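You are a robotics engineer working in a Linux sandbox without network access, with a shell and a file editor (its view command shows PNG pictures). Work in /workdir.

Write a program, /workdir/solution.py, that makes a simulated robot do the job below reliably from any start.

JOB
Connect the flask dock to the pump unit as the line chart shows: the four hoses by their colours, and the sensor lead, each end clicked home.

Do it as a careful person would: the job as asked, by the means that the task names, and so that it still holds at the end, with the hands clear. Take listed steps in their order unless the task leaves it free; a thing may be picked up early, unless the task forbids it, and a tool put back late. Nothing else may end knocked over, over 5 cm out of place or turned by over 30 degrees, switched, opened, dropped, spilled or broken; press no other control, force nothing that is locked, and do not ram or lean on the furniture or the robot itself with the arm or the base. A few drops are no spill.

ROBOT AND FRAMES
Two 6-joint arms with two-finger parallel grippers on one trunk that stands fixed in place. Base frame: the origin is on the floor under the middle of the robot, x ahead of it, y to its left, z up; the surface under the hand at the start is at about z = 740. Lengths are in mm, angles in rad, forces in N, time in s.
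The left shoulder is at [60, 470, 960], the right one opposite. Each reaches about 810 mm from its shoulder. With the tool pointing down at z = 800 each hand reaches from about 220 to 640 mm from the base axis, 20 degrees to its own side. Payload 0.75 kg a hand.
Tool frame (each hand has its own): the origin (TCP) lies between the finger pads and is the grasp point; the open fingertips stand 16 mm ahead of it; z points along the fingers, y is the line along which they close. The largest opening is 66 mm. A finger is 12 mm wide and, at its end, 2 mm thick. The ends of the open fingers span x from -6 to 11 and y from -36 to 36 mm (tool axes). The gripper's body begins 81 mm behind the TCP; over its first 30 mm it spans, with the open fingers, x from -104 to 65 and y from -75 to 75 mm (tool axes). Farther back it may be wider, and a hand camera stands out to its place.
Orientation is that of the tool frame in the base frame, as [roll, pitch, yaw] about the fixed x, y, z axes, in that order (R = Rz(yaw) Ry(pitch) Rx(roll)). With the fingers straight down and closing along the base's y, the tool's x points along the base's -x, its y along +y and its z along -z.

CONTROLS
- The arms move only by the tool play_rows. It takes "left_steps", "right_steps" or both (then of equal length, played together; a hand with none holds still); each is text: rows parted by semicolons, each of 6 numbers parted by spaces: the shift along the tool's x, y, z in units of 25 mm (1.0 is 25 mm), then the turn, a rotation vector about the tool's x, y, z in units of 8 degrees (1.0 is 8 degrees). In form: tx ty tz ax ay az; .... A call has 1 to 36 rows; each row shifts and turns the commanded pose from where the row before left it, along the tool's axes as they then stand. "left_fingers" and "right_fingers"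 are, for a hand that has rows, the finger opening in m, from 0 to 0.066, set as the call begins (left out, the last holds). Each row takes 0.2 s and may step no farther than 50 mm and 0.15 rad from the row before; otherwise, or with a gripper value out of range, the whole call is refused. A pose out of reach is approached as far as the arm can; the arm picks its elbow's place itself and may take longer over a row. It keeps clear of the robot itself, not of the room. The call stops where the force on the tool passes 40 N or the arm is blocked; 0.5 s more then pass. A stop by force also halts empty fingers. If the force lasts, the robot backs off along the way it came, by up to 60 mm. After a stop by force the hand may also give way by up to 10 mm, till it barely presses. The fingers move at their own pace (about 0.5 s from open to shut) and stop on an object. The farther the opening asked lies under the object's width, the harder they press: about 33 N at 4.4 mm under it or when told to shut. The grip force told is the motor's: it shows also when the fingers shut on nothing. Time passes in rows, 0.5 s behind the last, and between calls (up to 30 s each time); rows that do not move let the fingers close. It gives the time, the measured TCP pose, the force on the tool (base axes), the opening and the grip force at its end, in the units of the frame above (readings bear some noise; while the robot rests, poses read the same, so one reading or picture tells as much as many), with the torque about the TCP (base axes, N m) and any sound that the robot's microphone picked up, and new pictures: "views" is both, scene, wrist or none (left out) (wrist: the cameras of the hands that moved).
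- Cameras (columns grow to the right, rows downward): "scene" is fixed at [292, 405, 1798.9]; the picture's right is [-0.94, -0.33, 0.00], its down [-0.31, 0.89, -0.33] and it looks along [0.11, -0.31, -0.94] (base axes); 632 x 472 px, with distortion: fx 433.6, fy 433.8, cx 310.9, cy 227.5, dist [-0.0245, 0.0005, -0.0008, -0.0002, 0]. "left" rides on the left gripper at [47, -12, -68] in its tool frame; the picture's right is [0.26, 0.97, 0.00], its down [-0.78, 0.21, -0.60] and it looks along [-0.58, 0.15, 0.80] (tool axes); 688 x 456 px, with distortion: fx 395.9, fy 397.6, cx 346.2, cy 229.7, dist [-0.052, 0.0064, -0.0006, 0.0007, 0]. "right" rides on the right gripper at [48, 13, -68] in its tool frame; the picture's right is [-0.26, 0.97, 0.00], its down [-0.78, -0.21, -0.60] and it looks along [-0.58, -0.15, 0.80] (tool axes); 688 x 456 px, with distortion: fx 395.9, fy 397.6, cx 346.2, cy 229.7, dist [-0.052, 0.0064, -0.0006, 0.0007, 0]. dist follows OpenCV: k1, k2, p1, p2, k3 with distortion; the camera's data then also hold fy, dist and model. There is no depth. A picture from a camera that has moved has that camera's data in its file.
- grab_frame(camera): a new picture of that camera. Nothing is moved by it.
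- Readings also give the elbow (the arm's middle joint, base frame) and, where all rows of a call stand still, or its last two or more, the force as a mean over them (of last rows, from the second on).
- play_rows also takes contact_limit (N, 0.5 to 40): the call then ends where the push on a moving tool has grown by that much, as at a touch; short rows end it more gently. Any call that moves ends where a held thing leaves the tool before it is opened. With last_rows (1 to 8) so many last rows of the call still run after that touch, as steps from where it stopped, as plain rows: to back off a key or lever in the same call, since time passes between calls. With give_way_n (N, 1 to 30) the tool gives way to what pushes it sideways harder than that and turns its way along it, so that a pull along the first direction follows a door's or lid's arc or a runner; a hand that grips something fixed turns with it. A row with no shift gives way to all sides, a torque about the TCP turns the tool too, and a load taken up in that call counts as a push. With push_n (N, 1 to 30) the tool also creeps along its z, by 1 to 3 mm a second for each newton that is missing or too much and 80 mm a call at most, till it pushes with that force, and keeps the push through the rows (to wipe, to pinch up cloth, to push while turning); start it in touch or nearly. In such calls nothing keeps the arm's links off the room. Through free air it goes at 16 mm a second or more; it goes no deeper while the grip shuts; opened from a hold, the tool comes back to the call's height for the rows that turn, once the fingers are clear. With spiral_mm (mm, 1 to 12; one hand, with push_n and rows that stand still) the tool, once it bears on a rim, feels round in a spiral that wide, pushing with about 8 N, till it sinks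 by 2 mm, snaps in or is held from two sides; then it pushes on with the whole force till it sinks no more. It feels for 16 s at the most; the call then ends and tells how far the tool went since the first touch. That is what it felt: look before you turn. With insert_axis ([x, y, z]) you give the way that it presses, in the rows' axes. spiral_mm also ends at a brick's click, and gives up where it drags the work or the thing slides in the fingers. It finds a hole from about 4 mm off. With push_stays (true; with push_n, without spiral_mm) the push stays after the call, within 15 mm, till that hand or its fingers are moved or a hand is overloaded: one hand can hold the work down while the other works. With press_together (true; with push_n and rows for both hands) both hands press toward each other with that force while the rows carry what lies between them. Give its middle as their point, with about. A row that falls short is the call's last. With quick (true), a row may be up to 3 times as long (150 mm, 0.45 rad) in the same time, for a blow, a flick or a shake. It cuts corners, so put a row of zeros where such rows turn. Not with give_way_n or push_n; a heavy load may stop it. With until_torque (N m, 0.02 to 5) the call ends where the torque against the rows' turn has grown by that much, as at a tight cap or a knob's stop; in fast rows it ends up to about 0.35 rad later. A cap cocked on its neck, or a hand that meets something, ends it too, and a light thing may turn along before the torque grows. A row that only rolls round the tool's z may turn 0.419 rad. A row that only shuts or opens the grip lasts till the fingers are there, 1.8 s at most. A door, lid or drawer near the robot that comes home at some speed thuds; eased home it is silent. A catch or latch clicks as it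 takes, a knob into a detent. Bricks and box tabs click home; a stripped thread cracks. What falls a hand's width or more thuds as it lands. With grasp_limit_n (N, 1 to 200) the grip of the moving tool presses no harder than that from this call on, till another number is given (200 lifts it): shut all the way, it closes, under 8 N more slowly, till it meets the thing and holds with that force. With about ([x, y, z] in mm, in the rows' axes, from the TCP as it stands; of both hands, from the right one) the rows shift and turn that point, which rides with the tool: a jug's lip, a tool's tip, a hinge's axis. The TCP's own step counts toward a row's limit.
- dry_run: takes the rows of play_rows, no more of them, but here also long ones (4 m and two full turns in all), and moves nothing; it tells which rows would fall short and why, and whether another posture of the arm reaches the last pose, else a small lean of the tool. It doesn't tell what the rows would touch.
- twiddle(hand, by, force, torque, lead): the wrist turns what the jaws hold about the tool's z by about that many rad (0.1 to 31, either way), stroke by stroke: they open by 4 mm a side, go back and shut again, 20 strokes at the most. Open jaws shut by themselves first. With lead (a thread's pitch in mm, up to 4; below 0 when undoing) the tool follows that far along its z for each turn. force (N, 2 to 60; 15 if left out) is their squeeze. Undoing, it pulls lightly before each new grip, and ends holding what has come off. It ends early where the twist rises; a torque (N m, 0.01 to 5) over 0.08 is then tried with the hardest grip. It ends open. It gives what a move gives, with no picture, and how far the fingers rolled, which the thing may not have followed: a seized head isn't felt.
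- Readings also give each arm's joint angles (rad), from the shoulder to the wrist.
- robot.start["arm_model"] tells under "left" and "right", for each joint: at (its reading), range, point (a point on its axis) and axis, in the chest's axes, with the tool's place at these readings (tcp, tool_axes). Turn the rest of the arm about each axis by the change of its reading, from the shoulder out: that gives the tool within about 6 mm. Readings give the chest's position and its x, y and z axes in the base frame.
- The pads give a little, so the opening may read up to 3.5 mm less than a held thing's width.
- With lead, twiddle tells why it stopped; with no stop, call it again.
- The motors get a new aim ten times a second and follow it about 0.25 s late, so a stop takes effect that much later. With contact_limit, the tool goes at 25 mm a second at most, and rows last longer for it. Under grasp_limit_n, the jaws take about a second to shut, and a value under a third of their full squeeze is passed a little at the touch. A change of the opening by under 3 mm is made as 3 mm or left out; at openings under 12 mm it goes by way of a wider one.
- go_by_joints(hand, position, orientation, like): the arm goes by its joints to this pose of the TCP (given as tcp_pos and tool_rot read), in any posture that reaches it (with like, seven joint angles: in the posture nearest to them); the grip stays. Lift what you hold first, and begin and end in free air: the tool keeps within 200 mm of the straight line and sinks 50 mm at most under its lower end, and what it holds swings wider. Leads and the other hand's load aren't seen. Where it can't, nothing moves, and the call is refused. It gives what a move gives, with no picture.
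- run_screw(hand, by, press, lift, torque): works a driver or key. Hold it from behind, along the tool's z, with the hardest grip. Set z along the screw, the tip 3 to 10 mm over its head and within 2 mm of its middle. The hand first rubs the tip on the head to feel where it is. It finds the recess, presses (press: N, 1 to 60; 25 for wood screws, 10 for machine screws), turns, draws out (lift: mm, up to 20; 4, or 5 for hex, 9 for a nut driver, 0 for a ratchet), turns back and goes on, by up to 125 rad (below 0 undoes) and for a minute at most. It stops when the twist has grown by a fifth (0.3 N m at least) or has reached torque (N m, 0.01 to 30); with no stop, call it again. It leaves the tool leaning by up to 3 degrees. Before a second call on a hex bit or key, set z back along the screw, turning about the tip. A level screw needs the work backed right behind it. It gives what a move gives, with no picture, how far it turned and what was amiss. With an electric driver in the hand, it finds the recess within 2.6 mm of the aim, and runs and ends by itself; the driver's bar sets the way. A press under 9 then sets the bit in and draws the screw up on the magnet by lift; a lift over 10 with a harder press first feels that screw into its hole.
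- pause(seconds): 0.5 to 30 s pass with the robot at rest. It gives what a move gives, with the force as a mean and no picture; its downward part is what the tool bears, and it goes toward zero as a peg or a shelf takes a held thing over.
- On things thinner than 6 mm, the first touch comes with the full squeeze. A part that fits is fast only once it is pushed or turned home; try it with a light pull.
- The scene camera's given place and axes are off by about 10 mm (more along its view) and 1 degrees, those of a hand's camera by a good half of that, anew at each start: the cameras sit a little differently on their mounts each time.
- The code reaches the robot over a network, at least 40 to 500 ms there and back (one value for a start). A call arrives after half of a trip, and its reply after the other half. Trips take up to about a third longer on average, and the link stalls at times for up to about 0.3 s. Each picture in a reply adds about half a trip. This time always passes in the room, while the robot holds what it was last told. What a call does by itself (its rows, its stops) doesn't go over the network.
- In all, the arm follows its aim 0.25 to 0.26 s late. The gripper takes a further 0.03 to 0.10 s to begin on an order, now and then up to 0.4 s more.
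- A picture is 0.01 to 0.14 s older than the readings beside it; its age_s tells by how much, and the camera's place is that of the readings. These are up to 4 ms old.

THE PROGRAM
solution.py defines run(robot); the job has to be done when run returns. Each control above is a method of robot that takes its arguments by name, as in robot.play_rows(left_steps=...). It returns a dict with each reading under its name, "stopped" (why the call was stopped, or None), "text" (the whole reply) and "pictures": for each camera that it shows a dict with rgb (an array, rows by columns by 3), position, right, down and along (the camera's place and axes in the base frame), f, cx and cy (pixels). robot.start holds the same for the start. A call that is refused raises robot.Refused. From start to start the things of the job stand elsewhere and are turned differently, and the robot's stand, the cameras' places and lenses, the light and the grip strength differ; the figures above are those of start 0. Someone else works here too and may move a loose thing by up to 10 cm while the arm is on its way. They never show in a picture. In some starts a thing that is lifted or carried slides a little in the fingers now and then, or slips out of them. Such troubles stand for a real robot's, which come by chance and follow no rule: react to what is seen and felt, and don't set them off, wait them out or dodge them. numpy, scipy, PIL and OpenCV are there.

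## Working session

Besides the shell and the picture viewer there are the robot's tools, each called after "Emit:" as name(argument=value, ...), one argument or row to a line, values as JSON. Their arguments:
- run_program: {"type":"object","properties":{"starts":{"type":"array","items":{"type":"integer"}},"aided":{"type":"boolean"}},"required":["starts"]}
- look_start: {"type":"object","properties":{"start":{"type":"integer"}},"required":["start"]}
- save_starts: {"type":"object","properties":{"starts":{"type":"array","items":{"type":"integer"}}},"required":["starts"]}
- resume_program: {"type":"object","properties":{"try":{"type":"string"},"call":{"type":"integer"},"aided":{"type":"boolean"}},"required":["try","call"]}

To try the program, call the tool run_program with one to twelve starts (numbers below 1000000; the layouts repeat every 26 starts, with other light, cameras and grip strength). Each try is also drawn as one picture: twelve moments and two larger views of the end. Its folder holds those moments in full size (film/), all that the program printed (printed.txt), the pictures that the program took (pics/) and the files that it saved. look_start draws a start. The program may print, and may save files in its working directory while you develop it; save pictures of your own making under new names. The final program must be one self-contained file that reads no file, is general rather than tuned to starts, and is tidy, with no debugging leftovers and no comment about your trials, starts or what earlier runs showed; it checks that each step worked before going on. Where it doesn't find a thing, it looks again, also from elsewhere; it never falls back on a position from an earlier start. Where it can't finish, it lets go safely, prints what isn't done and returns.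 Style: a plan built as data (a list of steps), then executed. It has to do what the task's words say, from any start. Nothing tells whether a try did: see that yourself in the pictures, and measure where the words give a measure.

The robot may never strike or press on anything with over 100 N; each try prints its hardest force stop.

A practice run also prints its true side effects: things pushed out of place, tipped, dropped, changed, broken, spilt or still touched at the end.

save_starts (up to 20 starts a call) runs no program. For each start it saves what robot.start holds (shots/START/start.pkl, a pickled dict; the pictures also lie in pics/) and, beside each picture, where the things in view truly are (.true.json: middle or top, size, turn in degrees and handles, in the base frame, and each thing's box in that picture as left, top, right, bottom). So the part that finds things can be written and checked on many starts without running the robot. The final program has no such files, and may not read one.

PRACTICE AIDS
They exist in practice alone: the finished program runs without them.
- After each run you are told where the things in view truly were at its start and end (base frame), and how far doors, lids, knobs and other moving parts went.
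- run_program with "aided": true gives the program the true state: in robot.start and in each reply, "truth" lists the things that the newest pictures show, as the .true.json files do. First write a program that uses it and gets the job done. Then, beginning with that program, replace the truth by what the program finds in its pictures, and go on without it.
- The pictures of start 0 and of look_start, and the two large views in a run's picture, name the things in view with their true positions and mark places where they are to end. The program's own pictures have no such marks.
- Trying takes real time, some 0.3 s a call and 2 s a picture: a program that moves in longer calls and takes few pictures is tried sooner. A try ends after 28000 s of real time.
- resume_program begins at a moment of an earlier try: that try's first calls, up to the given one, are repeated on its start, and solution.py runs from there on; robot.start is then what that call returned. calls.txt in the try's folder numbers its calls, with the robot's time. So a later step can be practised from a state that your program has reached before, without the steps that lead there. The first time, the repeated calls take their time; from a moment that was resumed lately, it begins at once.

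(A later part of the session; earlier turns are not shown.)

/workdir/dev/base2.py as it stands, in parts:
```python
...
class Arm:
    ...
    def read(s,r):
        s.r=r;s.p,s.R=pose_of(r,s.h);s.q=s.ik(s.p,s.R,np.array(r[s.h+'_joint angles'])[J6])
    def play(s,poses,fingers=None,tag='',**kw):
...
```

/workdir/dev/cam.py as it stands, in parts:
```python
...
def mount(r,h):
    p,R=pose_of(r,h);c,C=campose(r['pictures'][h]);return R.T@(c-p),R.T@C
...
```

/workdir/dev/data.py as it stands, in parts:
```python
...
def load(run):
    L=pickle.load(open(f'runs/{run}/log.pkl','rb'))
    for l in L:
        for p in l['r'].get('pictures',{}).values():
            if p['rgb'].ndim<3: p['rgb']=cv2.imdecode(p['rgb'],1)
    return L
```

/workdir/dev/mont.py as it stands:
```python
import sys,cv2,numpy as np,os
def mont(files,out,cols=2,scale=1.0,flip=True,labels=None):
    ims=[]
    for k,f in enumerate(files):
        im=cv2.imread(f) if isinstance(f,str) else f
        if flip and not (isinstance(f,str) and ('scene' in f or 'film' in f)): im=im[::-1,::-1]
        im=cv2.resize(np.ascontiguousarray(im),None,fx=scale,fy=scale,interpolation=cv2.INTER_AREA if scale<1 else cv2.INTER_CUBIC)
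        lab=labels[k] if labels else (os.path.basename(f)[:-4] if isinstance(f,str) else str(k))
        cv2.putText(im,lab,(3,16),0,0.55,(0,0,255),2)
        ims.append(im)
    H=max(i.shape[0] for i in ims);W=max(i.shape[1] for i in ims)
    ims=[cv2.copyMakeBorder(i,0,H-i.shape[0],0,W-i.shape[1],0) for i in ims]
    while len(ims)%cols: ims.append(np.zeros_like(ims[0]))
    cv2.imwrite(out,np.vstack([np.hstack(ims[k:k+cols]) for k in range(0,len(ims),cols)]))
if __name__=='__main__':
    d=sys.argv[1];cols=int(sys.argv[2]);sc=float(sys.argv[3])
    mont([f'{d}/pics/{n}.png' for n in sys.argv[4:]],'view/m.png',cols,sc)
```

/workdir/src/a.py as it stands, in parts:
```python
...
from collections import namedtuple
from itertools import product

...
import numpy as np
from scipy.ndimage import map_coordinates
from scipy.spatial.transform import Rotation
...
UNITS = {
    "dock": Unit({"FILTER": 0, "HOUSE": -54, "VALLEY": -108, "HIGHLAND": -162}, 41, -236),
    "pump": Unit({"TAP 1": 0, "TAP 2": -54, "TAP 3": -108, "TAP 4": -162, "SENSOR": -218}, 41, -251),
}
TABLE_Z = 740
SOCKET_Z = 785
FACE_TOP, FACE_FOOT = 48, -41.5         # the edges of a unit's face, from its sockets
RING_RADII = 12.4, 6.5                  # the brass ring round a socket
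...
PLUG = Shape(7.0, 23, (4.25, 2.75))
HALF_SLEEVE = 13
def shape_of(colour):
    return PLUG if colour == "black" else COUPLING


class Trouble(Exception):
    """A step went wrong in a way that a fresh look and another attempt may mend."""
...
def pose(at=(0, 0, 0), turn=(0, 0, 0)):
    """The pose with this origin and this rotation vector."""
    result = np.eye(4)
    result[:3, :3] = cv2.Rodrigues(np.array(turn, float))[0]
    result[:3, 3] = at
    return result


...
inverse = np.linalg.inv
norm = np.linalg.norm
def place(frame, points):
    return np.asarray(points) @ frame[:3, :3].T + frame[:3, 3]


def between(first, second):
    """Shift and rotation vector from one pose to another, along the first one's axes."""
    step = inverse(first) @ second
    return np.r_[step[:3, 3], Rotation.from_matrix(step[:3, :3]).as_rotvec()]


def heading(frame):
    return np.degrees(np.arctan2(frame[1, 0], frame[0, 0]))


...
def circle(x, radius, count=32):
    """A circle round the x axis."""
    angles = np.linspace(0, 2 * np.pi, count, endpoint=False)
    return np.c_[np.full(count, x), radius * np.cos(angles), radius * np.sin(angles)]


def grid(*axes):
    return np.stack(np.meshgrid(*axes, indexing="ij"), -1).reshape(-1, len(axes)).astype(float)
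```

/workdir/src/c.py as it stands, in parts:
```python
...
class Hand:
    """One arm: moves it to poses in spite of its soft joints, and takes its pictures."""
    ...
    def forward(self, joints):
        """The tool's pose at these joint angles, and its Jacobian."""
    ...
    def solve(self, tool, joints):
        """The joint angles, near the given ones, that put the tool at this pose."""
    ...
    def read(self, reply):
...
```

```bash
cd /workdir; cat > src/b.py <<'EOF'

# ---------------------------------------------------------------------------- seeing

def finger(opening, side):
    """Corners of one finger in the tool frame, by level from the tip back:
    front inner, back inner, back outer and front outer."""
    corners = np.array([
        [[-3.0, 0.0, 19.3], [6.8, 0.0, 19.3], [6.8, 2.2, 19.3], [-3.0, 2.2, 19.3]],
        [[-18.9, 4.4, -25], [15.8, 0.0, -25], [15.8, 21.3, -25], [-18.9, 21.3, -25]],
        [[-26.0, 6.0, -45], [20.0, 0.0, -45], [28.0, 28.0, -38], [-26.0, 28.0, -38]],
    ])
    return (corners + [0, opening / 2, 0]) * [1, side, 1]


def sample(image, pixels):
    return map_coordinates(image, [pixels[..., 1], pixels[..., 0]], order=1, mode="constant")


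class View:
    """A picture of a hand's camera, freed of distortion, with the pose it was taken from."""

    def __init__(self, hand, picture):
        self.hand, self.tool, self.opening = hand, hand.tool, hand.opening
        self.lens = np.array([[picture["f"], 0, picture["cx"]], [0, picture["fy"], picture["cy"]], [0, 0, 1]])
        self.rgb = cv2.undistort(picture["rgb"], self.lens, np.array(picture["dist"])).astype(np.float32)

    @property
    def camera(self):
        return self.tool @ self.hand.mount

    def project(self, points):
        seen = place(inverse(self.camera), points) @ self.lens.T
        return seen[..., :2] / np.maximum(seen[..., 2:], 1)

    def hull(self, points):
        return cv2.convexHull(np.round(self.project(points.reshape(-1, 3))).astype(np.int32))

    def unhidden(self, solids=None):
        """1 where the picture shows neither a finger nor one of these solids."""
        mask = np.ones(self.rgb.shape[:2], np.float32)
        if solids is None:
            fingers = [place(self.tool, finger(self.opening, side)) for side in (1, -1)]
            solids = [corners[level:level + 2] for corners in fingers for level in (0, 1)]
        for solid in solids:
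            cv2.fillConvexPoly(mask, self.hull(solid), 0)
        return cv2.erode(mask, np.ones((5, 5), np.uint8), borderValue=0)

    def field(self, colour):
        """An image that is about 1 higher on things of this colour than beside them."""
        red, green, blue = cv2.split(cv2.GaussianBlur(self.rgb, (0, 0), 0.8))
        if colour == "brass":
            return 1.5 * np.log(np.maximum(1.5 * red - 0.7 * blue, 0) + 15)
        if colour == "black":
            return -np.log(np.maximum(np.maximum(red, green), blue) + 15)
        high, low = {
            "red": (red, 1.25 * np.maximum(green, blue)),
            "green": (green, np.maximum(red, blue)),
            "blue": (blue, 1.1 * np.maximum(red, green)),
            "yellow": (np.minimum(red, green), 1.5 * blue),
        }[colour]
        gain = 2 if colour == "yellow" else 4
        return np.clip(gain * (high - low) / (high + low + 25), 0, 1)


def along(corners, spacing=1.5):
    """Points and directions along a polyline."""
    corners = np.asarray(corners, float)
    legs = np.diff(corners, axis=0)
    lengths = norm(legs, axis=1)
    marks = np.r_[0, np.cumsum(lengths)]
    steps = np.arange(spacing / 2, marks[-1], spacing)
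    leg = np.searchsorted(marks, steps) - 1
    directions = legs[leg] / lengths[leg, None]
    return np.c_[corners[leg] + directions * (steps - marks[leg])[:, None], directions]


def loop(corners):
    return along(np.vstack([corners, corners[:1]]))


# An outline is a list of points with directions, in its thing's frame. Seen from the
# camera it runs clockwise round the side on which the field is high.

def finger_outline(opening):
    parts = []
    for side in (1, -1):
        tip, upper, _ = finger(opening, side)
        for edge in ([upper[0], tip[0], tip[1]], [tip[2], upper[2]]):
            parts.append(along(edge[::side]))
    return np.vstack(parts)


def face_outline(unit):
    outer, inner = RING_RADII
    parts = [along([[0, unit.left - 8, FACE_FOOT], [0, unit.right + 8, FACE_FOOT]], 3)]
    for y in unit.sockets.values():
        parts += [loop(circle(0, outer, 64) + [0, y, 0]), loop(circle(0, inner, 64)[::-1] + [0, y, 0])]
    return np.vstack(parts)


def end_outline(view, frame, shape):
    def silhouette(points):
        pixels = view.project(place(frame, points)).astype(np.float32)
        return loop(points[cv2.convexHull(pixels, returnPoints=False).ravel()]), cv2.convexHull(pixels)

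    def outside(outline, hull):
        pixels = view.project(place(frame, outline[:, :3]))
        return outline[[cv2.pointPolygonTest(hull, tuple(pixel), True) < -1 for pixel in pixels]]

    rims = [(HALF_SLEEVE, shape.radius - 1), (HALF_SLEEVE - 1, shape.radius)]
    sleeve, sleeve_hull = silhouette(np.vstack([circle(s * x, r, 48) for x, r in rims for s in (1, -1)]))
    tail, tail_hull = silhouette(np.vstack([circle(-HALF_SLEEVE, shape.tail[0]),
                                            circle(-HALF_SLEEVE - 12, shape.tail[1])]))
    if shape is not PLUG:
        return outside(sleeve, tail_hull)
    flanks = tail[np.abs(tail[:, 3]) > 0.8]
    return np.vstack([outside(sleeve, tail_hull), outside(flanks, sleeve_hull)])


def trace(view, frame, outline):
    """The outline's pixels and their outward normals."""
    pixels = view.project(place(frame, outline[:, :3]))
    tangents = view.project(place(frame, outline[:, :3] + 0.1 * outline[:, 3:])) - pixels
    return pixels, tangents[:, ::-1] * [1, -1] / (norm(tangents, axis=1, keepdims=True) + 1e-9)


def best_offset(view, field, mask, frame, outline, offsets):
    """The frame moved by that one of the offsets at which the outline has most contrast."""
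    _, normals = trace(view, frame, outline)
    pixels = view.project(place(frame, outline[:, :3] + offsets[:, None]))
    smooth = cv2.GaussianBlur(field, (0, 0), 1.2)
    contrast = sample(smooth, pixels - 3 * normals) - sample(smooth, pixels + 3 * normals)
    seen = np.minimum(sample(mask, pixels - 3 * normals), sample(mask, pixels + 3 * normals))
    return frame @ pose(offsets[(np.clip(contrast, -0.6, 0.6) * seen).sum(1).argmax()])


def find_edges(view, field, pixels, normals, reach):
    """How far along each normal the field drops, and how sharply."""
    steps = np.arange(-reach - 3, reach + 3.1, 0.5)
    lines = pixels[:, None] + steps[:, None] * normals[:, None]
    values = sample(field, lines)
    drops = (values[:, :-8] - values[:, 8:])[:, 2:-2]
    best = (drops * np.exp(-0.5 * (steps[6:-6] / reach) ** 2)).argmax(1)
    colours = np.stack([sample(view.rgb[..., channel], lines) for channel in range(3)], -1)
    slopes = norm(colours[:, 2:] - colours[:, :-2], axis=-1) ** 2
    rows, window = np.arange(len(pixels)), best[:, None] + 5 + np.arange(-4, 5)
    weights = slopes[rows[:, None], window] + 1e-6
    return (weights * steps[1:-1][window]).sum(1) / weights.sum(1), drops[rows, best]


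def fit(view, field, mask, outline, guess, leeway, prior=None):
    """Fit a thing's pose to the edges in a picture, starting from the guess.

    leeway tells how far it may lie from the prior, in mm and degrees about its own axes.
    Returns the pose and, for each point of the outline that is in sight, whether it sits on an edge."""
    prior = guess if prior is None else prior
    scale = np.r_[leeway[:3], np.radians(leeway[3:])]
    state = between(prior, guess) / scale

    def frame_at(values):
        return prior @ pose(*(values * scale).reshape(2, 3))

    for reach in (7, 5, 3, 2, 2):
        pixels, normals = trace(view, frame_at(state), outline)
        seen = sample(mask, pixels) > 0.99
        gaps, drops = find_edges(view, field, pixels, normals, reach)
        slopes = np.stack([((trace(view, frame_at(state + 0.01 * axis), outline)[0] - pixels) * normals).sum(1)
                           for axis in np.eye(6)], 1) / 0.01
        step, misfit = np.zeros(6), gaps
        for _ in range(5):
            weights = seen * np.clip(drops / 0.4 - 0.25, 0, 1) / (1 + (2.5 * misfit / reach) ** 2) ** 2
            step = np.linalg.solve(slopes.T * weights @ slopes + np.eye(6), slopes.T * weights @ gaps - state)
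            misfit = gaps - slopes @ step
        state = state + step
    return frame_at(state), ((np.abs(misfit) < 1.5) & (drops > 0.2))[seen]


def calibrate(hand, views):
    """Find where the camera truly sits on the hand, from the outline of the open fingers."""
    view = copy(views[0])
    view.rgb = np.mean([each.rgb for each in views], axis=0)
    field, mask, outline = view.field("black"), view.unhidden([]), finger_outline(view.opening)
    span = np.arange(-18, 18.1, 1.5)
    guess = best_offset(view, field, mask, view.tool, outline, grid(span, span, span))
    tool, hits = fit(view, field, mask, outline, guess, [10, 10, 10, 0.5, 0.5, 0.5])
    if hits.mean() < 0.7:
        raise Trouble(f"the {hand.name} camera does not show its fingers clearly")
    hand.mount = inverse(tool) @ view.camera

EOF
sed -i 's/^from itertools import product/from copy import copy\nfrom itertools import product/' src/a.py
cat > dev/off.py <<'EOF'
import sys,pickle,cv2,numpy as np,types,glob
sys.path.insert(0,'dev')
from mont import mont
np.set_printoptions(precision=1,suppress=True,linewidth=200)
import os
S=types.ModuleType('S');exec(compile(''.join(open(f).read() for f in sorted(glob.glob('src/[a-z].py'))),'main','exec'),S.__dict__)
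globals().update({k:v for k,v in S.__dict__.items() if not k.startswith('__')})
ANC={s:(560 if s in(0,25) else 510,{1:48,16:48,24:48,0:98,7:98,8:98,18:98,20:98,23:98,5:198,6:248}.get(s,148)) for s in range(26)}
def dec(r):
    for p in r.get('pictures',{}).values():
        if p['rgb'].ndim<3: p['rgb']=cv2.imdecode(p['rgb'],1)
    return r
def things(r):
    T=r.get('truth',[]);return T['things'] if isinstance(T,dict) else T
def loadrun(run):
    L=pickle.load(open(f'runs/{run}/log.pkl','rb'))
    rob=types.SimpleNamespace(start=dec(L[0]['r']))
    H={n:Hand(rob,n) for n in('left','right')};V={}
    for l in L[1:]:
        if l['call']=='dry_run':continue
        r=l['r']
        for h in H.values():
            if h.name+'_tcp_pos' in r: h.read(r)
        for n,p in dec(r)['pictures'].items():
            if n in H: v=View(H[n],p);v.truth=things(r);v.n=l['n'];v.who=l['who'];V[l['n']]=v
    return L,H,V
def draw(v,items=(),mask=None,img=None,gamma=.75,sc=1):
    im=v.rgb[...,::-1] if img is None else np.dstack([img]*3)*255
    im=(255*(np.clip(im,0,255)/255)**gamma).astype(np.uint8)
    im=cv2.resize(im,None,fx=sc,fy=sc,interpolation=cv2.INTER_CUBIC)
    if mask is not None:
        cs,_=cv2.findContours((mask>.5).astype(np.uint8),cv2.RETR_LIST,cv2.CHAIN_APPROX_NONE);cv2.drawContours(im,[((c+.5)*sc).astype(np.int32) for c in cs],-1,(255,0,255),1)
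    for fr,ol in items:
        px,n=trace(v,fr,ol)
        for p,q in zip((px+.5)*sc-.5,n):
            if np.abs(p).max()<5000: cv2.line(im,tuple(np.round(p*16).astype(int)),tuple(np.round((p+q*2)*16).astype(int)),(255,255,0),1,cv2.LINE_AA,4)
    return np.ascontiguousarray(im[::-1,::-1])
def show(ims,cols,sc=1,labels=None): mont(ims,'view/m.png',cols,sc,flip=False,labels=labels)
RUNS=sorted(os.path.basename(p) for p in glob.glob('runs/018_*'))
EOF
cat > dev/t1.py <<'EOF'
from off import *
import time
ims=[]
for run in RUNS:
    L,H,V=loadrun(run)
    for h in H.values():
        vs=[v for v in V.values() if v.hand is h];m0=h.mount.copy();t=time.time()
        try: calibrate(h,vs)
        except Trouble as e: print(e)
        a=h.mount.copy();h.mount=m0;calibrate(h,vs[-3:]);d=between(a,h.mount)*np.repeat([1,57.3],3);h.mount=a
        print(run,h.name,between(m0,h.mount)*np.repeat([1,57.3],3),np.round(d,2).tolist(),'%.1fs'%(time.time()-t))
        if len(ims)<4: v=vs[-2];ims.append(draw(v,[(v.tool,finger_outline(v.opening))],v.unhidden()))
show(ims,2)
EOF
python dev/t1.py
```

```text
018_start10 left [-0.1  4.  -2.6  0.1 -0.4  0.1] [-0.02, 0.0, -0.01, -0.0, 0.01, 0.0] 0.8s
018_start10 right [-1.7 -2.7 -4.7  0.1 -0.7  0.5] [-0.04, 0.01, -0.0, 0.0, 0.02, -0.0] 0.7s
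018_start15 left [ 3.9 -6.2  2.2 -0.5  0.4  0.3] [0.01, 0.0, -0.01, 0.0, -0.01, -0.0] 0.7s
018_start15 right [-0.6  2.4 10.6  0.   0.1 -0. ] [0.0, -0.01, 0.01, -0.01, 0.0, 0.0] 0.7s
018_start16 left [-4.2  0.7 -2.7 -0.3 -0.3  0. ] [-0.09, -0.02, 0.0, -0.01, 0.05, 0.0] 0.7s
018_start16 right [-3.2 -2.3  6.8  0.3 -0.3 -0.3] [0.0, -0.01, -0.01, -0.01, -0.0, 0.0] 0.8s
018_start17 left [-1.2 -1.5 -2.4 -0.   0.2  0.1] [0.01, 0.0, -0.01, -0.0, -0.01, 0.0] 0.7s
018_start17 right [-2.6 -6.8  3.7  0.2  0.6  0.7] [0.02, -0.0, -0.01, -0.0, -0.01, 0.0] 0.7s
018_start21 left [-3.1 -5.   6.9  0.5  0.1  0. ] [0.0, -0.01, -0.01, -0.01, -0.0, -0.0] 0.8s
018_start21 right [ 0.5 -1.  -4.8 -0.5 -0.3 -0.5] [0.03, 0.0, -0.01, 0.0, -0.01, 0.0] 0.7s
018_start23 left [ 0.4 -7.9 -5.6  0.1  0.1  0.1] [-0.01, -0.0, -0.02, -0.01, 0.01, -0.0] 0.7s
018_start23 right [-6.6 -0.6 11.5 -0.2  0.2 -0.1] [-0.01, -0.0, -0.01, -0.01, 0.01, 0.0] 0.7s
018_start25 left [ 1.9 -0.9 17.4 -0.3  0.4 -0.3] [0.01, -0.01, -0.0, -0.01, -0.01, -0.0] 0.8s
018_start25 right [-2.1 -6.3  8.8 -0.4 -0.  -0.1] [0.0, -0.0, 0.0, 0.0, -0.0, 0.0] 0.8s
018_start6 left [-3.3  6.4  1.2  0.2 -0.  -0.5] [-0.01, -0.01, -0.01, -0.01, 0.0, -0.0] 0.7s
018_start6 right [-2.6  0.6 -3.8  0.1  0.4 -0.6] [0.05, -0.02, -0.0, -0.01, -0.03, 0.0] 0.7s
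```

View /workdir/view/m.png

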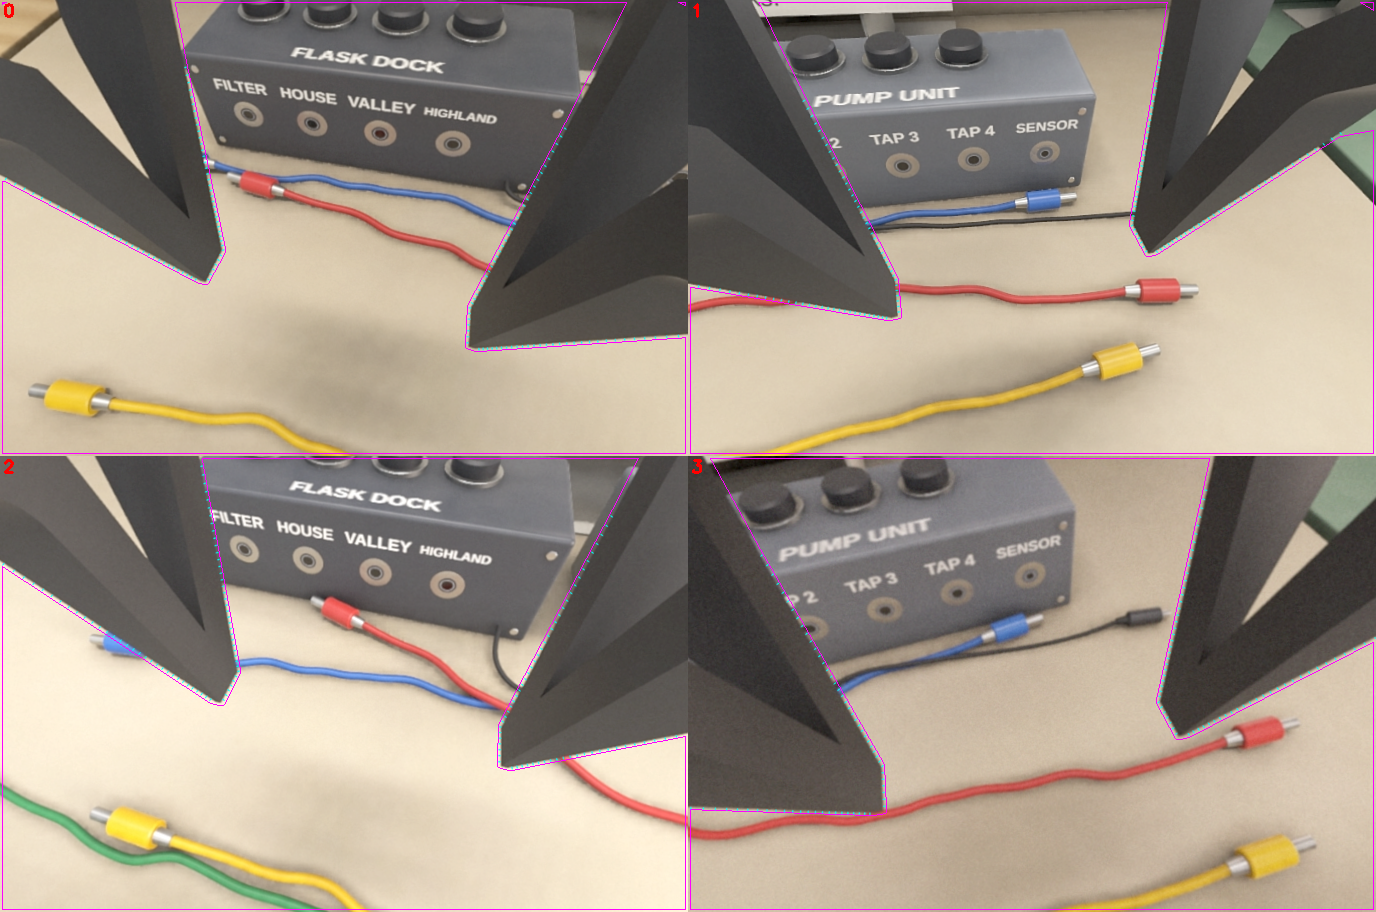

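```bash
cd /workdir; python - <<'EOF'
s=open('src/b.py').read()
s=s.replace('''    span = np.arange(-18, 18.1, 1.5)
    guess = best_offset(view, field, mask, view.tool, outline, grid(span, span, span))
''','''    offsets = grid(span(20, 1.5), span(20, 1.5), span(33, 3)) @ hand.mount[:3, :3].T
    guess = best_offset(view, field, mask, view.tool, outline, offsets)
''')
s=s.replace('''            return -np.log(np.maximum(np.maximum(red, green), blue) + 15)
''','''            bright = np.log(np.maximum(np.maximum(red, green), blue) + 15)
            return np.float32(np.percentile(bright, 80)) - bright
''')
s+='''
def peaks(scores, least, apart):
    """Indices of the local maxima that reach this score, the best first."""
    found = np.argwhere((scores >= least) & (scores == maximum_filter(scores, apart)))
    return sorted(map(tuple, found), key=lambda index: -scores[index])


def find_rings(view):
    """The places of the brass rings that the picture shows."""
    field, mask, eye = view.field("brass"), view.unhidden(), view.camera[:3, 3]
    radii = np.hypot(*np.mgrid[-16:17, -16:17])
    ring = cv2.GaussianBlur(np.float32((radii < RING_RADII[0]) & (radii > RING_RADII[1])), (0, 0), 1)
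    rings = []
    for x in eye[0] + np.arange(140, 380, 12):
        wall = grid([x], eye[1] + span(300, 1), SOCKET_Z + span(30, 1)).reshape(601, 61, 3)
        pixels = view.project(wall)
        scores = cv2.matchTemplate(sample(field, pixels), ring, cv2.TM_CCOEFF_NORMED)
        scores *= cv2.erode(sample(mask, pixels), np.ones((21, 21)))[16:-16, 16:-16]
        for row, column in peaks(scores, 0.6, 15):
            ray = wall[row + 16, column + 16] - eye
            rings.append(eye + ray * (SOCKET_Z - eye[2]) / ray[2])
    return rings


def rows_of_rings(rings):
    """Merge the sightings of each ring and part the rings into rows, from left to right."""
    if not rings:
        return []
    rings = np.array(sorted(rings, key=lambda ring: -ring[1]))
    rings = rings[np.abs(rings[:, 0] - np.median(rings[:, 0])) < 30]
    groups = np.split(rings, np.flatnonzero(np.diff(rings[:, 1]) < -20) + 1)
    rings = np.array([np.median(group, axis=0) for group in groups])
    return np.split(rings, np.flatnonzero(np.diff(rings[:, 1]) < -130) + 1)


def fit_end(view, colour, guess, leeway, mask, offsets=None):
    """An end's pose near the guess, and the share of its outline that bears it out."""
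    field, shape = view.field(colour), shape_of(colour)
    frame = guess
    if offsets is not None:
        frame = best_offset(view, field, mask, frame, end_outline(view, frame, shape), offsets)
    for _ in range(2):
        outline = end_outline(view, frame, shape)
        frame, hits = fit(view, field, mask, outline, frame, leeway, guess)
    return frame, hits.sum() / len(outline)


def find_ends(view, colour, solids):
    """The ends of this colour that lie on the table, as (merit, pose), the best first."""
    shape, eye = shape_of(colour), view.camera[:3, 3]
    mask = view.unhidden() * view.unhidden(solids)
    shade = view.field(colour)
    if colour == "black":
        shade = np.clip(2 * shade - 1, 0, 1)
    table = grid(np.arange(160, 680, 2), eye[1] + span(400, 2), [TABLE_Z + shape.radius]).reshape(260, 401, 3)
    blobs = cv2.GaussianBlur(sample(shade * mask, view.project(table)), (0, 0), 2.5)

    inner, outer = shape.radius - 2.5, shape.radius + 4.5
    probes = [(1.0, grid(span(10, 5), [-inner, 0, inner], [0])),
              (0.5, grid([-28, -31, -34], [0], [-1])),
              (-0.7, grid([-22, -17, -8, 0, 8, 17, 22], [-outer, outer], [0])),
              (-0.5, grid([23, 27, 31], [-3, 0, 3], [0]))]
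    trials = np.array([pose((x, y, 0), (0, 0, turn))
                       for x, y, turn in grid(span(6, 2), span(6, 2), np.radians(np.arange(0, 360, 10)))])
    ends = []
    for index in peaks(blobs, 0.5, 13)[:12]:
        frames = pose(table[index]) @ trials
        merits = 0
        for weight, points in probes:
            pixels = view.project(points @ frames[:, :3, :3].transpose(0, 2, 1) + frames[:, None, :3, 3])
            merits = merits + weight * sample(shade, pixels).mean(1)
        if merits.max() > 0.7:
            frame, support = fit_end(view, colour, frames[merits.argmax()], [5, 5, 4, 0.01, 3, 8], mask)
            ends.append((merits.max(), support, frame))
    return sorted(ends, key=lambda end: -end[0])

'''
open('src/b.py','w').write(s)
a=open('src/a.py').read()
a=a.replace('import map_coordinates','import map_coordinates, maximum_filter')
a=a.replace('def grid(*axes):','''def span(half, step):
    """Values from -half to half, through zero."""
    return np.arange(-(half // step), half // step + 1) * step


def grid(*axes):''')
open('src/a.py','w').write(a)
EOF
cat > dev/t2.py <<'EOF'
from off import *
import time
ims=[];M={}
for run in RUNS:
    L,H,V=loadrun(run);st=int(run.split('start')[1]);F,a=ANC[st]
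    for h in H.values():
        vs=[v for v in V.values() if v.hand is h];calibrate(h,vs[-3:]);M[run,h.name]=h.mount
        t=time.time();R=[r for v in vs[-3:] for r in find_rings(v)]
        print(st,h.name,len(R),[ (np.round(r[:,1]-a).astype(int).tolist(),int(r[:,0].mean()-F)) for r in rows_of_rings(R)],'%.1fs'%(time.time()-t))
pickle.dump(M,open('dev/m018.pkl','wb'))
EOF
python dev/t2.py
```

```text
10 left 29 [([199, 146, 90, 35], 0), ([-115, -169], -7)] 0.2s
10 right 21 [([-119, -170, -227, -275, -337], -24)] 0.2s
15 left 31 [([211, 158, 102, 49], -8), ([-100, -154], -7)] 0.2s
15 right 30 [([-109, -163, -218, -274, -330], 8)] 0.2s
16 left 20 [([218, 166, 111, 55], 3)] 0.2s
16 right 37 [([-103, -158, -214, -270, -329], 8)] 0.2s
17 left 28 [([215, 162, 106, 49], -6), ([-99, -153], -3)] 0.2s
17 right 30 [([-90, -144, -199, -248, -310], -16)] 0.2s
21 left 34 [([216, 160, 102, 47], 6), ([-104, -160], 5)] 0.2s
21 right 24 [([-109, -162, -216, -269, -329], -16)] 0.2s
23 left 25 [([211, 157, 102, 48], -9), ([-99], -10)] 0.2s
23 right 35 [([-114, -167, -223, -276, -331], -14)] 0.3s
25 left 46 [([217, 162, 109, 52], -26), ([-91, -142, -193], -26)] 0.2s
25 right 46 [([-115, -169, -222, -277, -335], -3)] 0.2s
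6 left 37 [([210, 155, 100, 45], 6), ([-106, -161, -217, -271], 3)] 0.2s
6 right 21 [([-180, -232, -286, -344], -1)] 0.2s
```

```bash
cd /workdir; cat > dev/t3.py <<'EOF'
from off import *
import time
M=pickle.load(open('dev/m018.pkl','rb'))
def box(lo,hi): return grid(*zip(lo,hi))
good=[];bad=[];miss=[];ims=[];labs=[]
def crop(v,fr,col,lab):
    ol=end_outline(v,fr,shape_of(col));im=draw(v,[(fr,ol)],sc=2)
    c=(np.array([687,455])-v.project(fr[:3,3]))*2;im=cv2.getRectSubPix(im,(200,150),tuple(map(float,c)));ims.append(im);labs.append(lab)
for run in RUNS:
    L,H,V=loadrun(run);st=int(run.split('start')[1]);F,a=ANC[st]
    for h in H.values(): h.mount=M[run,h.name]
    T={}
    for v in V.values():
        for t in v.truth:
            if t['name'] in('hose coupling','sensor plug'): T[tuple(np.round(np.array(t['centre'][:2])/8))]=t
    T=list(T.values())
    sol=[box((F+14,a-360,740),(F+200,a+250,850))]
    t0=time.time()
    for v in V.values():
        hit=set()
        for col in('red','green','blue','yellow','black'):
            for m,s,fr in find_ends(v,col,sol):
                d=[norm(fr[:2,3]-t['centre'][:2])+(1000 if (t['name']=='sensor plug')!=(col=='black') else 0) for t in T];k=int(np.argmin(d))
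                if d[k]<32 and abs(abs(heading(fr))-90)<45 and np.sign(heading(fr))==np.sign(T[k]['centre'][1]): good.append((m,s,d[k],col=='black'));hit.add(k)
                else:
                    bad.append((m,s,col=='black'))
                    if m>.9 and s>.5: crop(v,fr,col,'%s %.2f %.2f'%(col[:3],m,s));print('bad',st,v.n,col,fr[:3,3],round(heading(fr)),round(m,2),round(s,2))
    print(st,'%.1f'%((time.time()-t0)/len(V)/5),end='; ')
good=np.array(good);bad=np.array(bad);np.set_printoptions(precision=2)
for b in(0,1):
    g=good[good[:,3]==b];print('\ngood',len(g),np.percentile(g[:,0],[0,5,10,25,50,90]),np.percentile(g[:,1],[0,5,10,25,50,90]),np.percentile(g[:,2],[50,90,100]))
    g=bad[bad[:,2]==b];print('bad',len(g),np.percentile(g[:,0],[50,90,97,100]),np.percentile(g[:,1],[50,90,97,100]))
if ims: show(ims[:40],8,1,labs)
EOF
python dev/t3.py
```

```text
bad 10 3 yellow [284.2 359.7 745.5] 100 1.05 0.92
bad 10 3 black [505.9 116.4 746.2] -81 1.14 0.55
bad 10 7 black [256.1 688.6 747.8] 179 1.09 0.58
bad 10 7 black [307.3 689.3 747. ] 179 1.09 0.54
bad 10 9 black [195.  693.2 745.5] 119 1.2 0.76
bad 10 15 black [476.3  11.4 746.3] -102 0.99 0.51
bad 10 18 blue [ 261.1 -774.7  749.8] -16 0.9 0.51
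bad 10 18 yellow [ 357.2 -163.8  749.1] -90 1.32 0.85
bad 10 18 black [ 240.  -455.4  747.4] 159 1.41 0.61
bad 10 18 black [ 262.5 -758.5  745.9] -3 1.38 0.7
bad 10 18 black [ 343.7 -706.2  747. ] -152 1.31 0.58
bad 10 20 black [ 605.2 -468.8  749.1] 1 1.47 0.69
bad 10 20 black [ 550.2 -466.5  749.4] 171 1.03 0.55
bad 10 22 blue [ 458.8 -173.9  745.3] -89 1.11 0.97
bad 10 24 red [ 355.5 -232.2  743.9] -103 1.5 1.0
bad 10 24 black [ 415.9 -281.2  744.1] -99 1.38 1.0
bad 10 24 black [461.7  17.  745.6] -110 1.03 0.51
bad 10 28 black [ 405.2 -461.9  745.7] 172 1.12 0.68
bad 10 28 black [ 373.4 -460.   746.2] 174 1.07 0.63
bad 10 28 black [ 326.3 -460.8  742.5] -5 1.07 0.59
10 0.1; bad 15 7 black [304.1 718.3 747.1] 177 1.1 0.66
bad 15 7 black [344.6 716.5 747.3] 177 1.08 0.63
bad 15 7 black [244.4 719.7 748.4] 176 1.05 0.61
bad 15 18 black [ 257.4 -510.   747.8] 12 1.43 0.55
bad 15 20 black [ 283.  -511.2  749.1] 165 1.03 0.51
bad 15 24 black [491.4 -89.4 746. ] -105 0.93 0.51
bad 15 28 black [ 381.4 -497.4  749.3] -177 1.43 0.54
bad 15 28 black [ 681.3 -484.1  748.5] 179 1.04 0.78
15 0.1; bad 16 7 black [616.2 643.4 747.9] -2 1.48 0.62
bad 16 7 black [575.1 644.2 746.2] 176 1.11 0.69
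bad 16 7 black [506.4 308.2 745.8] 80 1.09 0.52
bad 16 7 black [537.7 643.2 747.8] 179 1.06 0.7
bad 16 9 black [618.7 635.  745.9] -1 1.16 0.69
bad 16 11 black [513.6 305.2 748.2] 166 1.1 0.52
bad 16 11 black [621.8 630.2 747.3] -6 1.08 0.74
bad 16 11 black [676.  629.6 747. ] 180 1.01 0.8
bad 16 11 black [390.  633.5 748.3] -177 1.0 0.54
bad 16 18 black [ 593. -625.  745.] -1 1.49 0.67
bad 16 18 black [ 549.3 -620.4  747.5] 172 1.09 0.72
bad 16 18 black [ 294.8 -602.7  746.7] -13 1.07 0.57
bad 16 18 black [ 521.3 -618.8  746.6] 1 1.05 0.72
bad 16 20 black [ 277.4 -581.5  749.7] 8 1.02 0.52
16 0.1; bad 17 3 black [508.5 144.8 746. ] -81 1.11 0.51
bad 17 7 black [323.4 715.5 746.3] 2 1.1 0.7
bad 17 7 black [285.  714.1 746.3] -180 1.04 0.63
bad 17 9 black [176.3 701.  745.8] 123 1.23 0.73
bad 17 18 yellow [ 292.2 -211.6  749.1] -85 1.14 0.87
bad 17 18 black [ 260.3 -459.2  748.4] 170 1.43 0.55
bad 17 18 black [ 278.4 -753.3  746.5] 169 1.16 0.58
bad 17 18 black [ 481.5 -462.5  750.3] 5 1.13 0.51
bad 17 20 green [318.5 -58.4 748.8] -89 1.41 0.87
bad 17 20 blue [ 341.1 -240.8  746.7] -96 1.03 1.0
bad 17 20 yellow [ 278.9 -215.3  748.1] -85 1.04 0.95
bad 17 20 black [ 599.5 -442.2  748. ] 6 1.5 0.52
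bad 17 20 black [ 567.7 -442.8  746.9] 169 1.06 0.52
bad 17 22 red [474.3 -62.  747.6] -68 1.5 1.0
bad 17 22 yellow [ 271.8 -213.8  745. ] -83 0.94 1.0
bad 17 22 black [ 256.9 -422.   746.6] -169 1.25 0.51
bad 17 22 black [ 399.4 -196.4  744.9] -94 1.12 1.0
bad 17 24 black [ 394.6 -193.5  748.8] -105 1.18 0.52
bad 17 28 black [ 335.4 -442.2  746.5] 174 1.09 0.51
bad 17 28 black [ 405.9 -444.1  746.2] -175 1.08 0.6
bad 17 28 black [ 664.7 -448.9  746.2] 177 1.07 0.79
17 0.1; bad 21 7 black [335.9 725.4 748.3] 180 1.13 0.58
bad 21 7 black [304.4 722.7 749. ] -177 1.06 0.57
bad 21 7 black [256.8 719.9 748.8] -177 1.0 0.57
bad 21 9 black [181.8 713.5 745.2] 121 1.17 0.7
bad 21 18 black [ 248.5 -466.5  748.1] 165 1.44 0.57
bad 21 20 black [ 629.4 -470.9  748. ] 3 1.5 0.59
bad 21 20 black [ 524.2 -466.6  749.3] 171 1.07 0.51
bad 21 20 black [ 557.2 -468.2  748.7] 171 1.07 0.55
bad 21 22 black [ 352.2 -451.8  747. ] 171 1.09 0.52
bad 21 26 red [417.3 -77.2 747.5] 88 1.0 0.75
bad 21 28 black [ 318.4 -459.9  743.5] 178 1.17 0.58
bad 21 28 black [ 398.3 -461.6  745.7] 173 1.12 0.67
bad 21 28 black [ 373.8 -459.7  746.5] 174 1.08 0.63
bad 21 28 black [ 665.8 -473.3  746.6] 174 1.07 0.8
bad 21 28 black [ 620.5 -469.6  748.3] 174 1.07 0.75
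21 0.1; bad 23 7 black [606.6 654.5 747.2] -1 1.4 0.53
bad 23 7 black [331.9 659.4 748.4] 4 1.06 0.61
bad 23 7 black [304.5 660.1 748.3] 173 1.02 0.51
bad 23 18 black [ 243.1 -520.   748. ] 162 1.42 0.55
bad 23 20 black [ 326.3 -518.5  749.3] 174 1.09 0.61
bad 23 20 black [ 231.8 -515.4  750.6] 174 1.06 0.57
bad 23 20 black [ 203.1 -515.2  750. ] 176 1.06 0.58
23 0.1; bad 25 7 black [592.4 685.8 745.9] 0 1.5 0.65
bad 25 7 black [273.7 689.4 745.8] 177 1.11 0.58
bad 25 7 black [308.4 688.6 746.4] -177 1.07 0.63
bad 25 9 green [314.3 349.7 748. ] 88 1.3 0.56
bad 25 18 black [ 289.4 -498.   748. ] 170 1.43 0.57
bad 25 28 black [ 403.  -485.   746.6] -178 1.06 0.62
25 0.1; bad 6 18 blue [ 286.9 -764.5  751. ] -10 1.05 0.59
bad 6 18 black [ 287.4 -748.8  746.2] -1 1.36 0.67
bad 6 20 black [ 200.3 -412.8  747.8] 179 1.35 0.51
bad 6 22 black [ 195.7 -414.   748. ] 166 1.35 0.51
bad 6 26 black [ 404.3 -398.6  749.7] 174 1.09 0.63
bad 6 28 black [ 550.8 -407.1  745.6] 176 1.08 0.75
bad 6 28 black [ 361.1 -400.5  745.9] 174 1.07 0.57
bad 6 28 black [ 589.7 -408.   746.5] 174 1.05 0.75
6 0.1; 
good 245 [0.76 0.87 0.94 1.05 1.16 1.49] [0.24 0.55 0.71 0.92 1.   1.  ] [13.11 24.8  31.76]
bad 125 [0.96 1.07 1.31 1.5 ] [0.36 0.56 0.98 1.  ]

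good 27 [0.98 1.01 1.05 1.14 1.2  1.32] [0.66 0.79 0.91 0.97 1.   1.  ] [18.14 28.74 31.09]
bad 567 [1.07 1.26 1.42 1.5 ] [0.34 0.57 0.7  1.  ]
```

View /workdir/view/m.png

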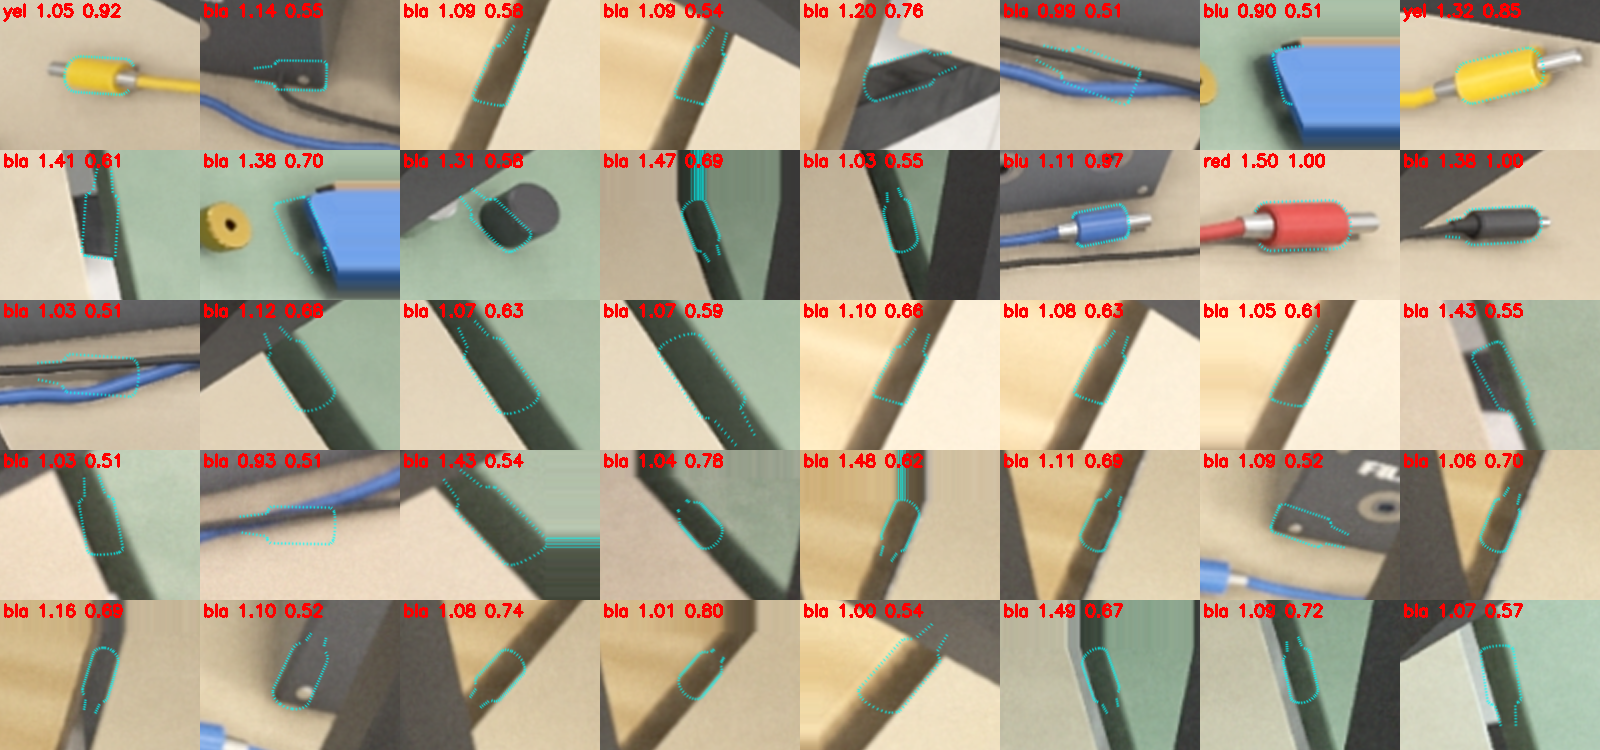

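```bash
cd /workdir; cat > dev/t4.py <<'EOF'
from off import *
M=pickle.load(open('dev/m018.pkl','rb'))
def box(lo,hi): return grid(*zip(lo,hi))
RY={'dock':209,'pump':-107}
D={};res=[]
for run in RUNS:
    L,H,V=loadrun(run);st=int(run.split('start')[1]);F,a=ANC[st]
    for h in H.values(): h.mount=M[run,h.name]
    T={};col=None
    for v in V.values():
        for t in v.truth:
            if 'hose' in t['name'] and 'coup' not in t['name']: col=t['name'].split()[0]
            if t['name'] in('hose coupling','sensor plug'): T[tuple(np.round(np.array(t['centre'][:2])/8))]=t
    T=list(T.values());obs={'left':[],'right':[]}
    for v in V.values():
        h=v.hand;q=h.solve(v.tool,np.array(L[v.n-1]['r'][h.name+'_joint angles'])[h.JOINTS])
        if v.tool[2,3]<950:
            R=find_rings(v)
            for u in UNITS:
                ys=a+RY[u]+np.array(list(UNITS[u].sockets.values()))
                rr=[r for r in R if np.abs(r[1]-ys).min()<22]
                if len(rr)<3: continue
                d=np.median([r-[0,ys[np.abs(r[1]-ys).argmin()]-ys[0],0] for r in rr],0)
                ol=face_outline(UNITS[u]);f=v.field('brass');m=v.unhidden()
                ol=ol[ol[:,2]>-20]
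                fr=best_offset(v,f,m,pose(d),ol,grid(span(8,2),span(8,1),[0]))
                fr,hits=fit(v,f,m,ol,fr,[20,20,20,4,4,4])
                for y,yt in zip(UNITS[u].sockets.values(),ys):
                    px=v.project(place(fr,[0,y,0]))
                    if sample(m,v.project(place(fr,circle(0,12)+[0,y,0]))).min()>.99:
                        o=ol[np.abs(ol[:,1]-y)<14];f2,_=fit(v,f,m,o,fr,[.01,5,5,.01,.01,.01]);res.append((u,y,*between(fr,f2)[1:3]))
                        obs[h.name].append((v.n,q,np.array([F,yt,785.]),place(inverse(v.camera),place(f2,[0,y,0])),0))
        for c in('red','green','blue','yellow','black'):
            for m_,s,fr in find_ends(v,c,[box((F+14,a-360,740),(F+200,a+250,850))]):
                if m_>1 and s>.9:
                    p=fr[:3,3]+fr[:3,0]*(-1 if c=='black' else 2)
                    obs[h.name].append((v.n,q,np.array([t['centre'] for t in T if (t['name']=='sensor plug')==(c=='black')]),place(inverse(v.camera),p),1))
    for h in H.values():
        r=dict(L[0]['r']);D[st,h.name]=(obs[h.name],h.mount)
pickle.dump(D,open('dev/obs018.pkl','wb'))
for u in UNITS:
    for y in UNITS[u].sockets.values():
        r=np.array([x[2:] for x in res if x[0]==u and x[1]==y]);print(u,y,len(r),np.round(r.mean(0),2).tolist(),np.round(r.std(0),2).tolist())
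EOF
python dev/t4.py
cat > dev/t5.py <<'EOF'
from off import *
from scipy.optimize import least_squares
D=pickle.load(open('dev/obs018.pkl','rb'))
for run in RUNS:
    L=pickle.load(open(f'runs/{run}/log.pkl','rb'));st=int(run.split('start')[1]);rob=types.SimpleNamespace(start=L[0]['r'])
    for n in('left','right'):
        h=Hand(rob,n);obs,mount=D[st,n];Q={o[0]:o[1] for o in obs}
        def errs(x,sel=None):
            C={k:h.forward(q+x[:6]/1e3)[0]@mount@pose(turn=x[6:9]/1e3) for k,q in Q.items()};out=[]
            for k,q,P,c,kind in obs:
                s=place(inverse(C[k]),np.atleast_2d(P));e=s[:,:2]-c[:2]/c[2]*s[:,2:];out.append(e[norm(e,axis=1).argmin()])
            return np.array(out)
        ring=np.array([o[4]==0 for o in obs]);x=np.zeros(9);sg=np.r_[[40]*6,[4]*3]
        x=least_squares(lambda x:np.r_[errs(x)[ring].ravel(),x/sg*3],x).x
        for fs in(10,2): x=least_squares(lambda x:np.r_[errs(x).ravel(),x/sg],x,loss='cauchy',f_scale=fs).x
        e0=norm(errs(x*0),axis=1);e=norm(errs(x),axis=1)
        print(st,n[0],len(obs),'before %.0f'%np.median(e0),'after',np.percentile(e,[50,90,100]),np.round(x).astype(int))
EOF
python dev/t5.py
```

```text
dock 0 14 [0.01, -0.01] [0.01, 0.01]
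dock -54 15 [-0.0, 0.0] [0.01, 0.02]
dock -108 13 [0.0, 0.01] [0.01, 0.03]
dock -162 14 [-0.0, -0.0] [0.01, 0.01]
pump 0 16 [-0.39, 0.11] [1.71, 0.48]
pump -54 17 [-0.32, 0.05] [0.75, 0.22]
pump -108 19 [-0.12, 0.04] [0.29, 0.17]
pump -162 17 [0.24, -0.03] [0.11, 0.14]
pump -218 19 [-0.12, -0.02] [0.06, 0.04]
10 l 23 before 15 after [1.2 2.6 2.9] [ 17  -5   2 -36  28  36  -9  -6  -2]
10 r 23 before 24 after [0.8 2.  3.7] [ 30 -14  15 -80 -17 -41  -3   1  -1]
15 l 23 before 5 after [1.2 2.3 2.7] [ 19 -21  20 -10 -30  35   3   0  -1]
15 r 23 before 12 after [1.2 2.4 3. ] [-13 -14  13  52 -32  14  -2  -9  -2]
16 l 17 before 11 after [1.  1.6 1.8] [  1 -21  19  25 -27 -11   4   1   0]
16 r 24 before 10 after [0.9 1.8 2.6] [-25   9 -19  31  50 -67  -8  -1  -1]
17 l 23 before 7 after [0.8 1.9 2.2] [ 16 -11   7 -20   5 -20  -4  -2   0]
17 r 23 before 24 after [1.  1.8 3.2] [  6   6  -6 -53  36   4 -15   2   0]
21 l 19 before 8 after [1.2 2.4 2.6] [  3  -1  -8   4  35 -29  -7  -1  -1]
21 r 17 before 16 after [1.  1.8 2. ] [ 15   0   2 -55   6 -33  -8   1   0]
23 l 16 before 7 after [0.9 2.4 2.6] [ 18 -11   8 -21 -16  24   2   2   0]
23 r 25 before 16 after [0.9 1.8 2.5] [ 15  -9  10 -44 -11 -34  -2   0   0]
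25 l 26 before 22 after [0.9 2.2 2.7] [ 37 -16  18 -63 -34  12   2   1   0]
25 r 26 before 8 after [0.8 1.9 2.2] [ -8 -13  13  12 -10 -44  -2  -2  -1]
6 l 22 before 5 after [0.9 1.7 2.9] [ 0 -4 -4 13  7 22  7  0  0]
6 r 16 before 19 after [0.7 1.3 2. ] [ -2 -12  12  24 -28 -46  -1   0   0]
```

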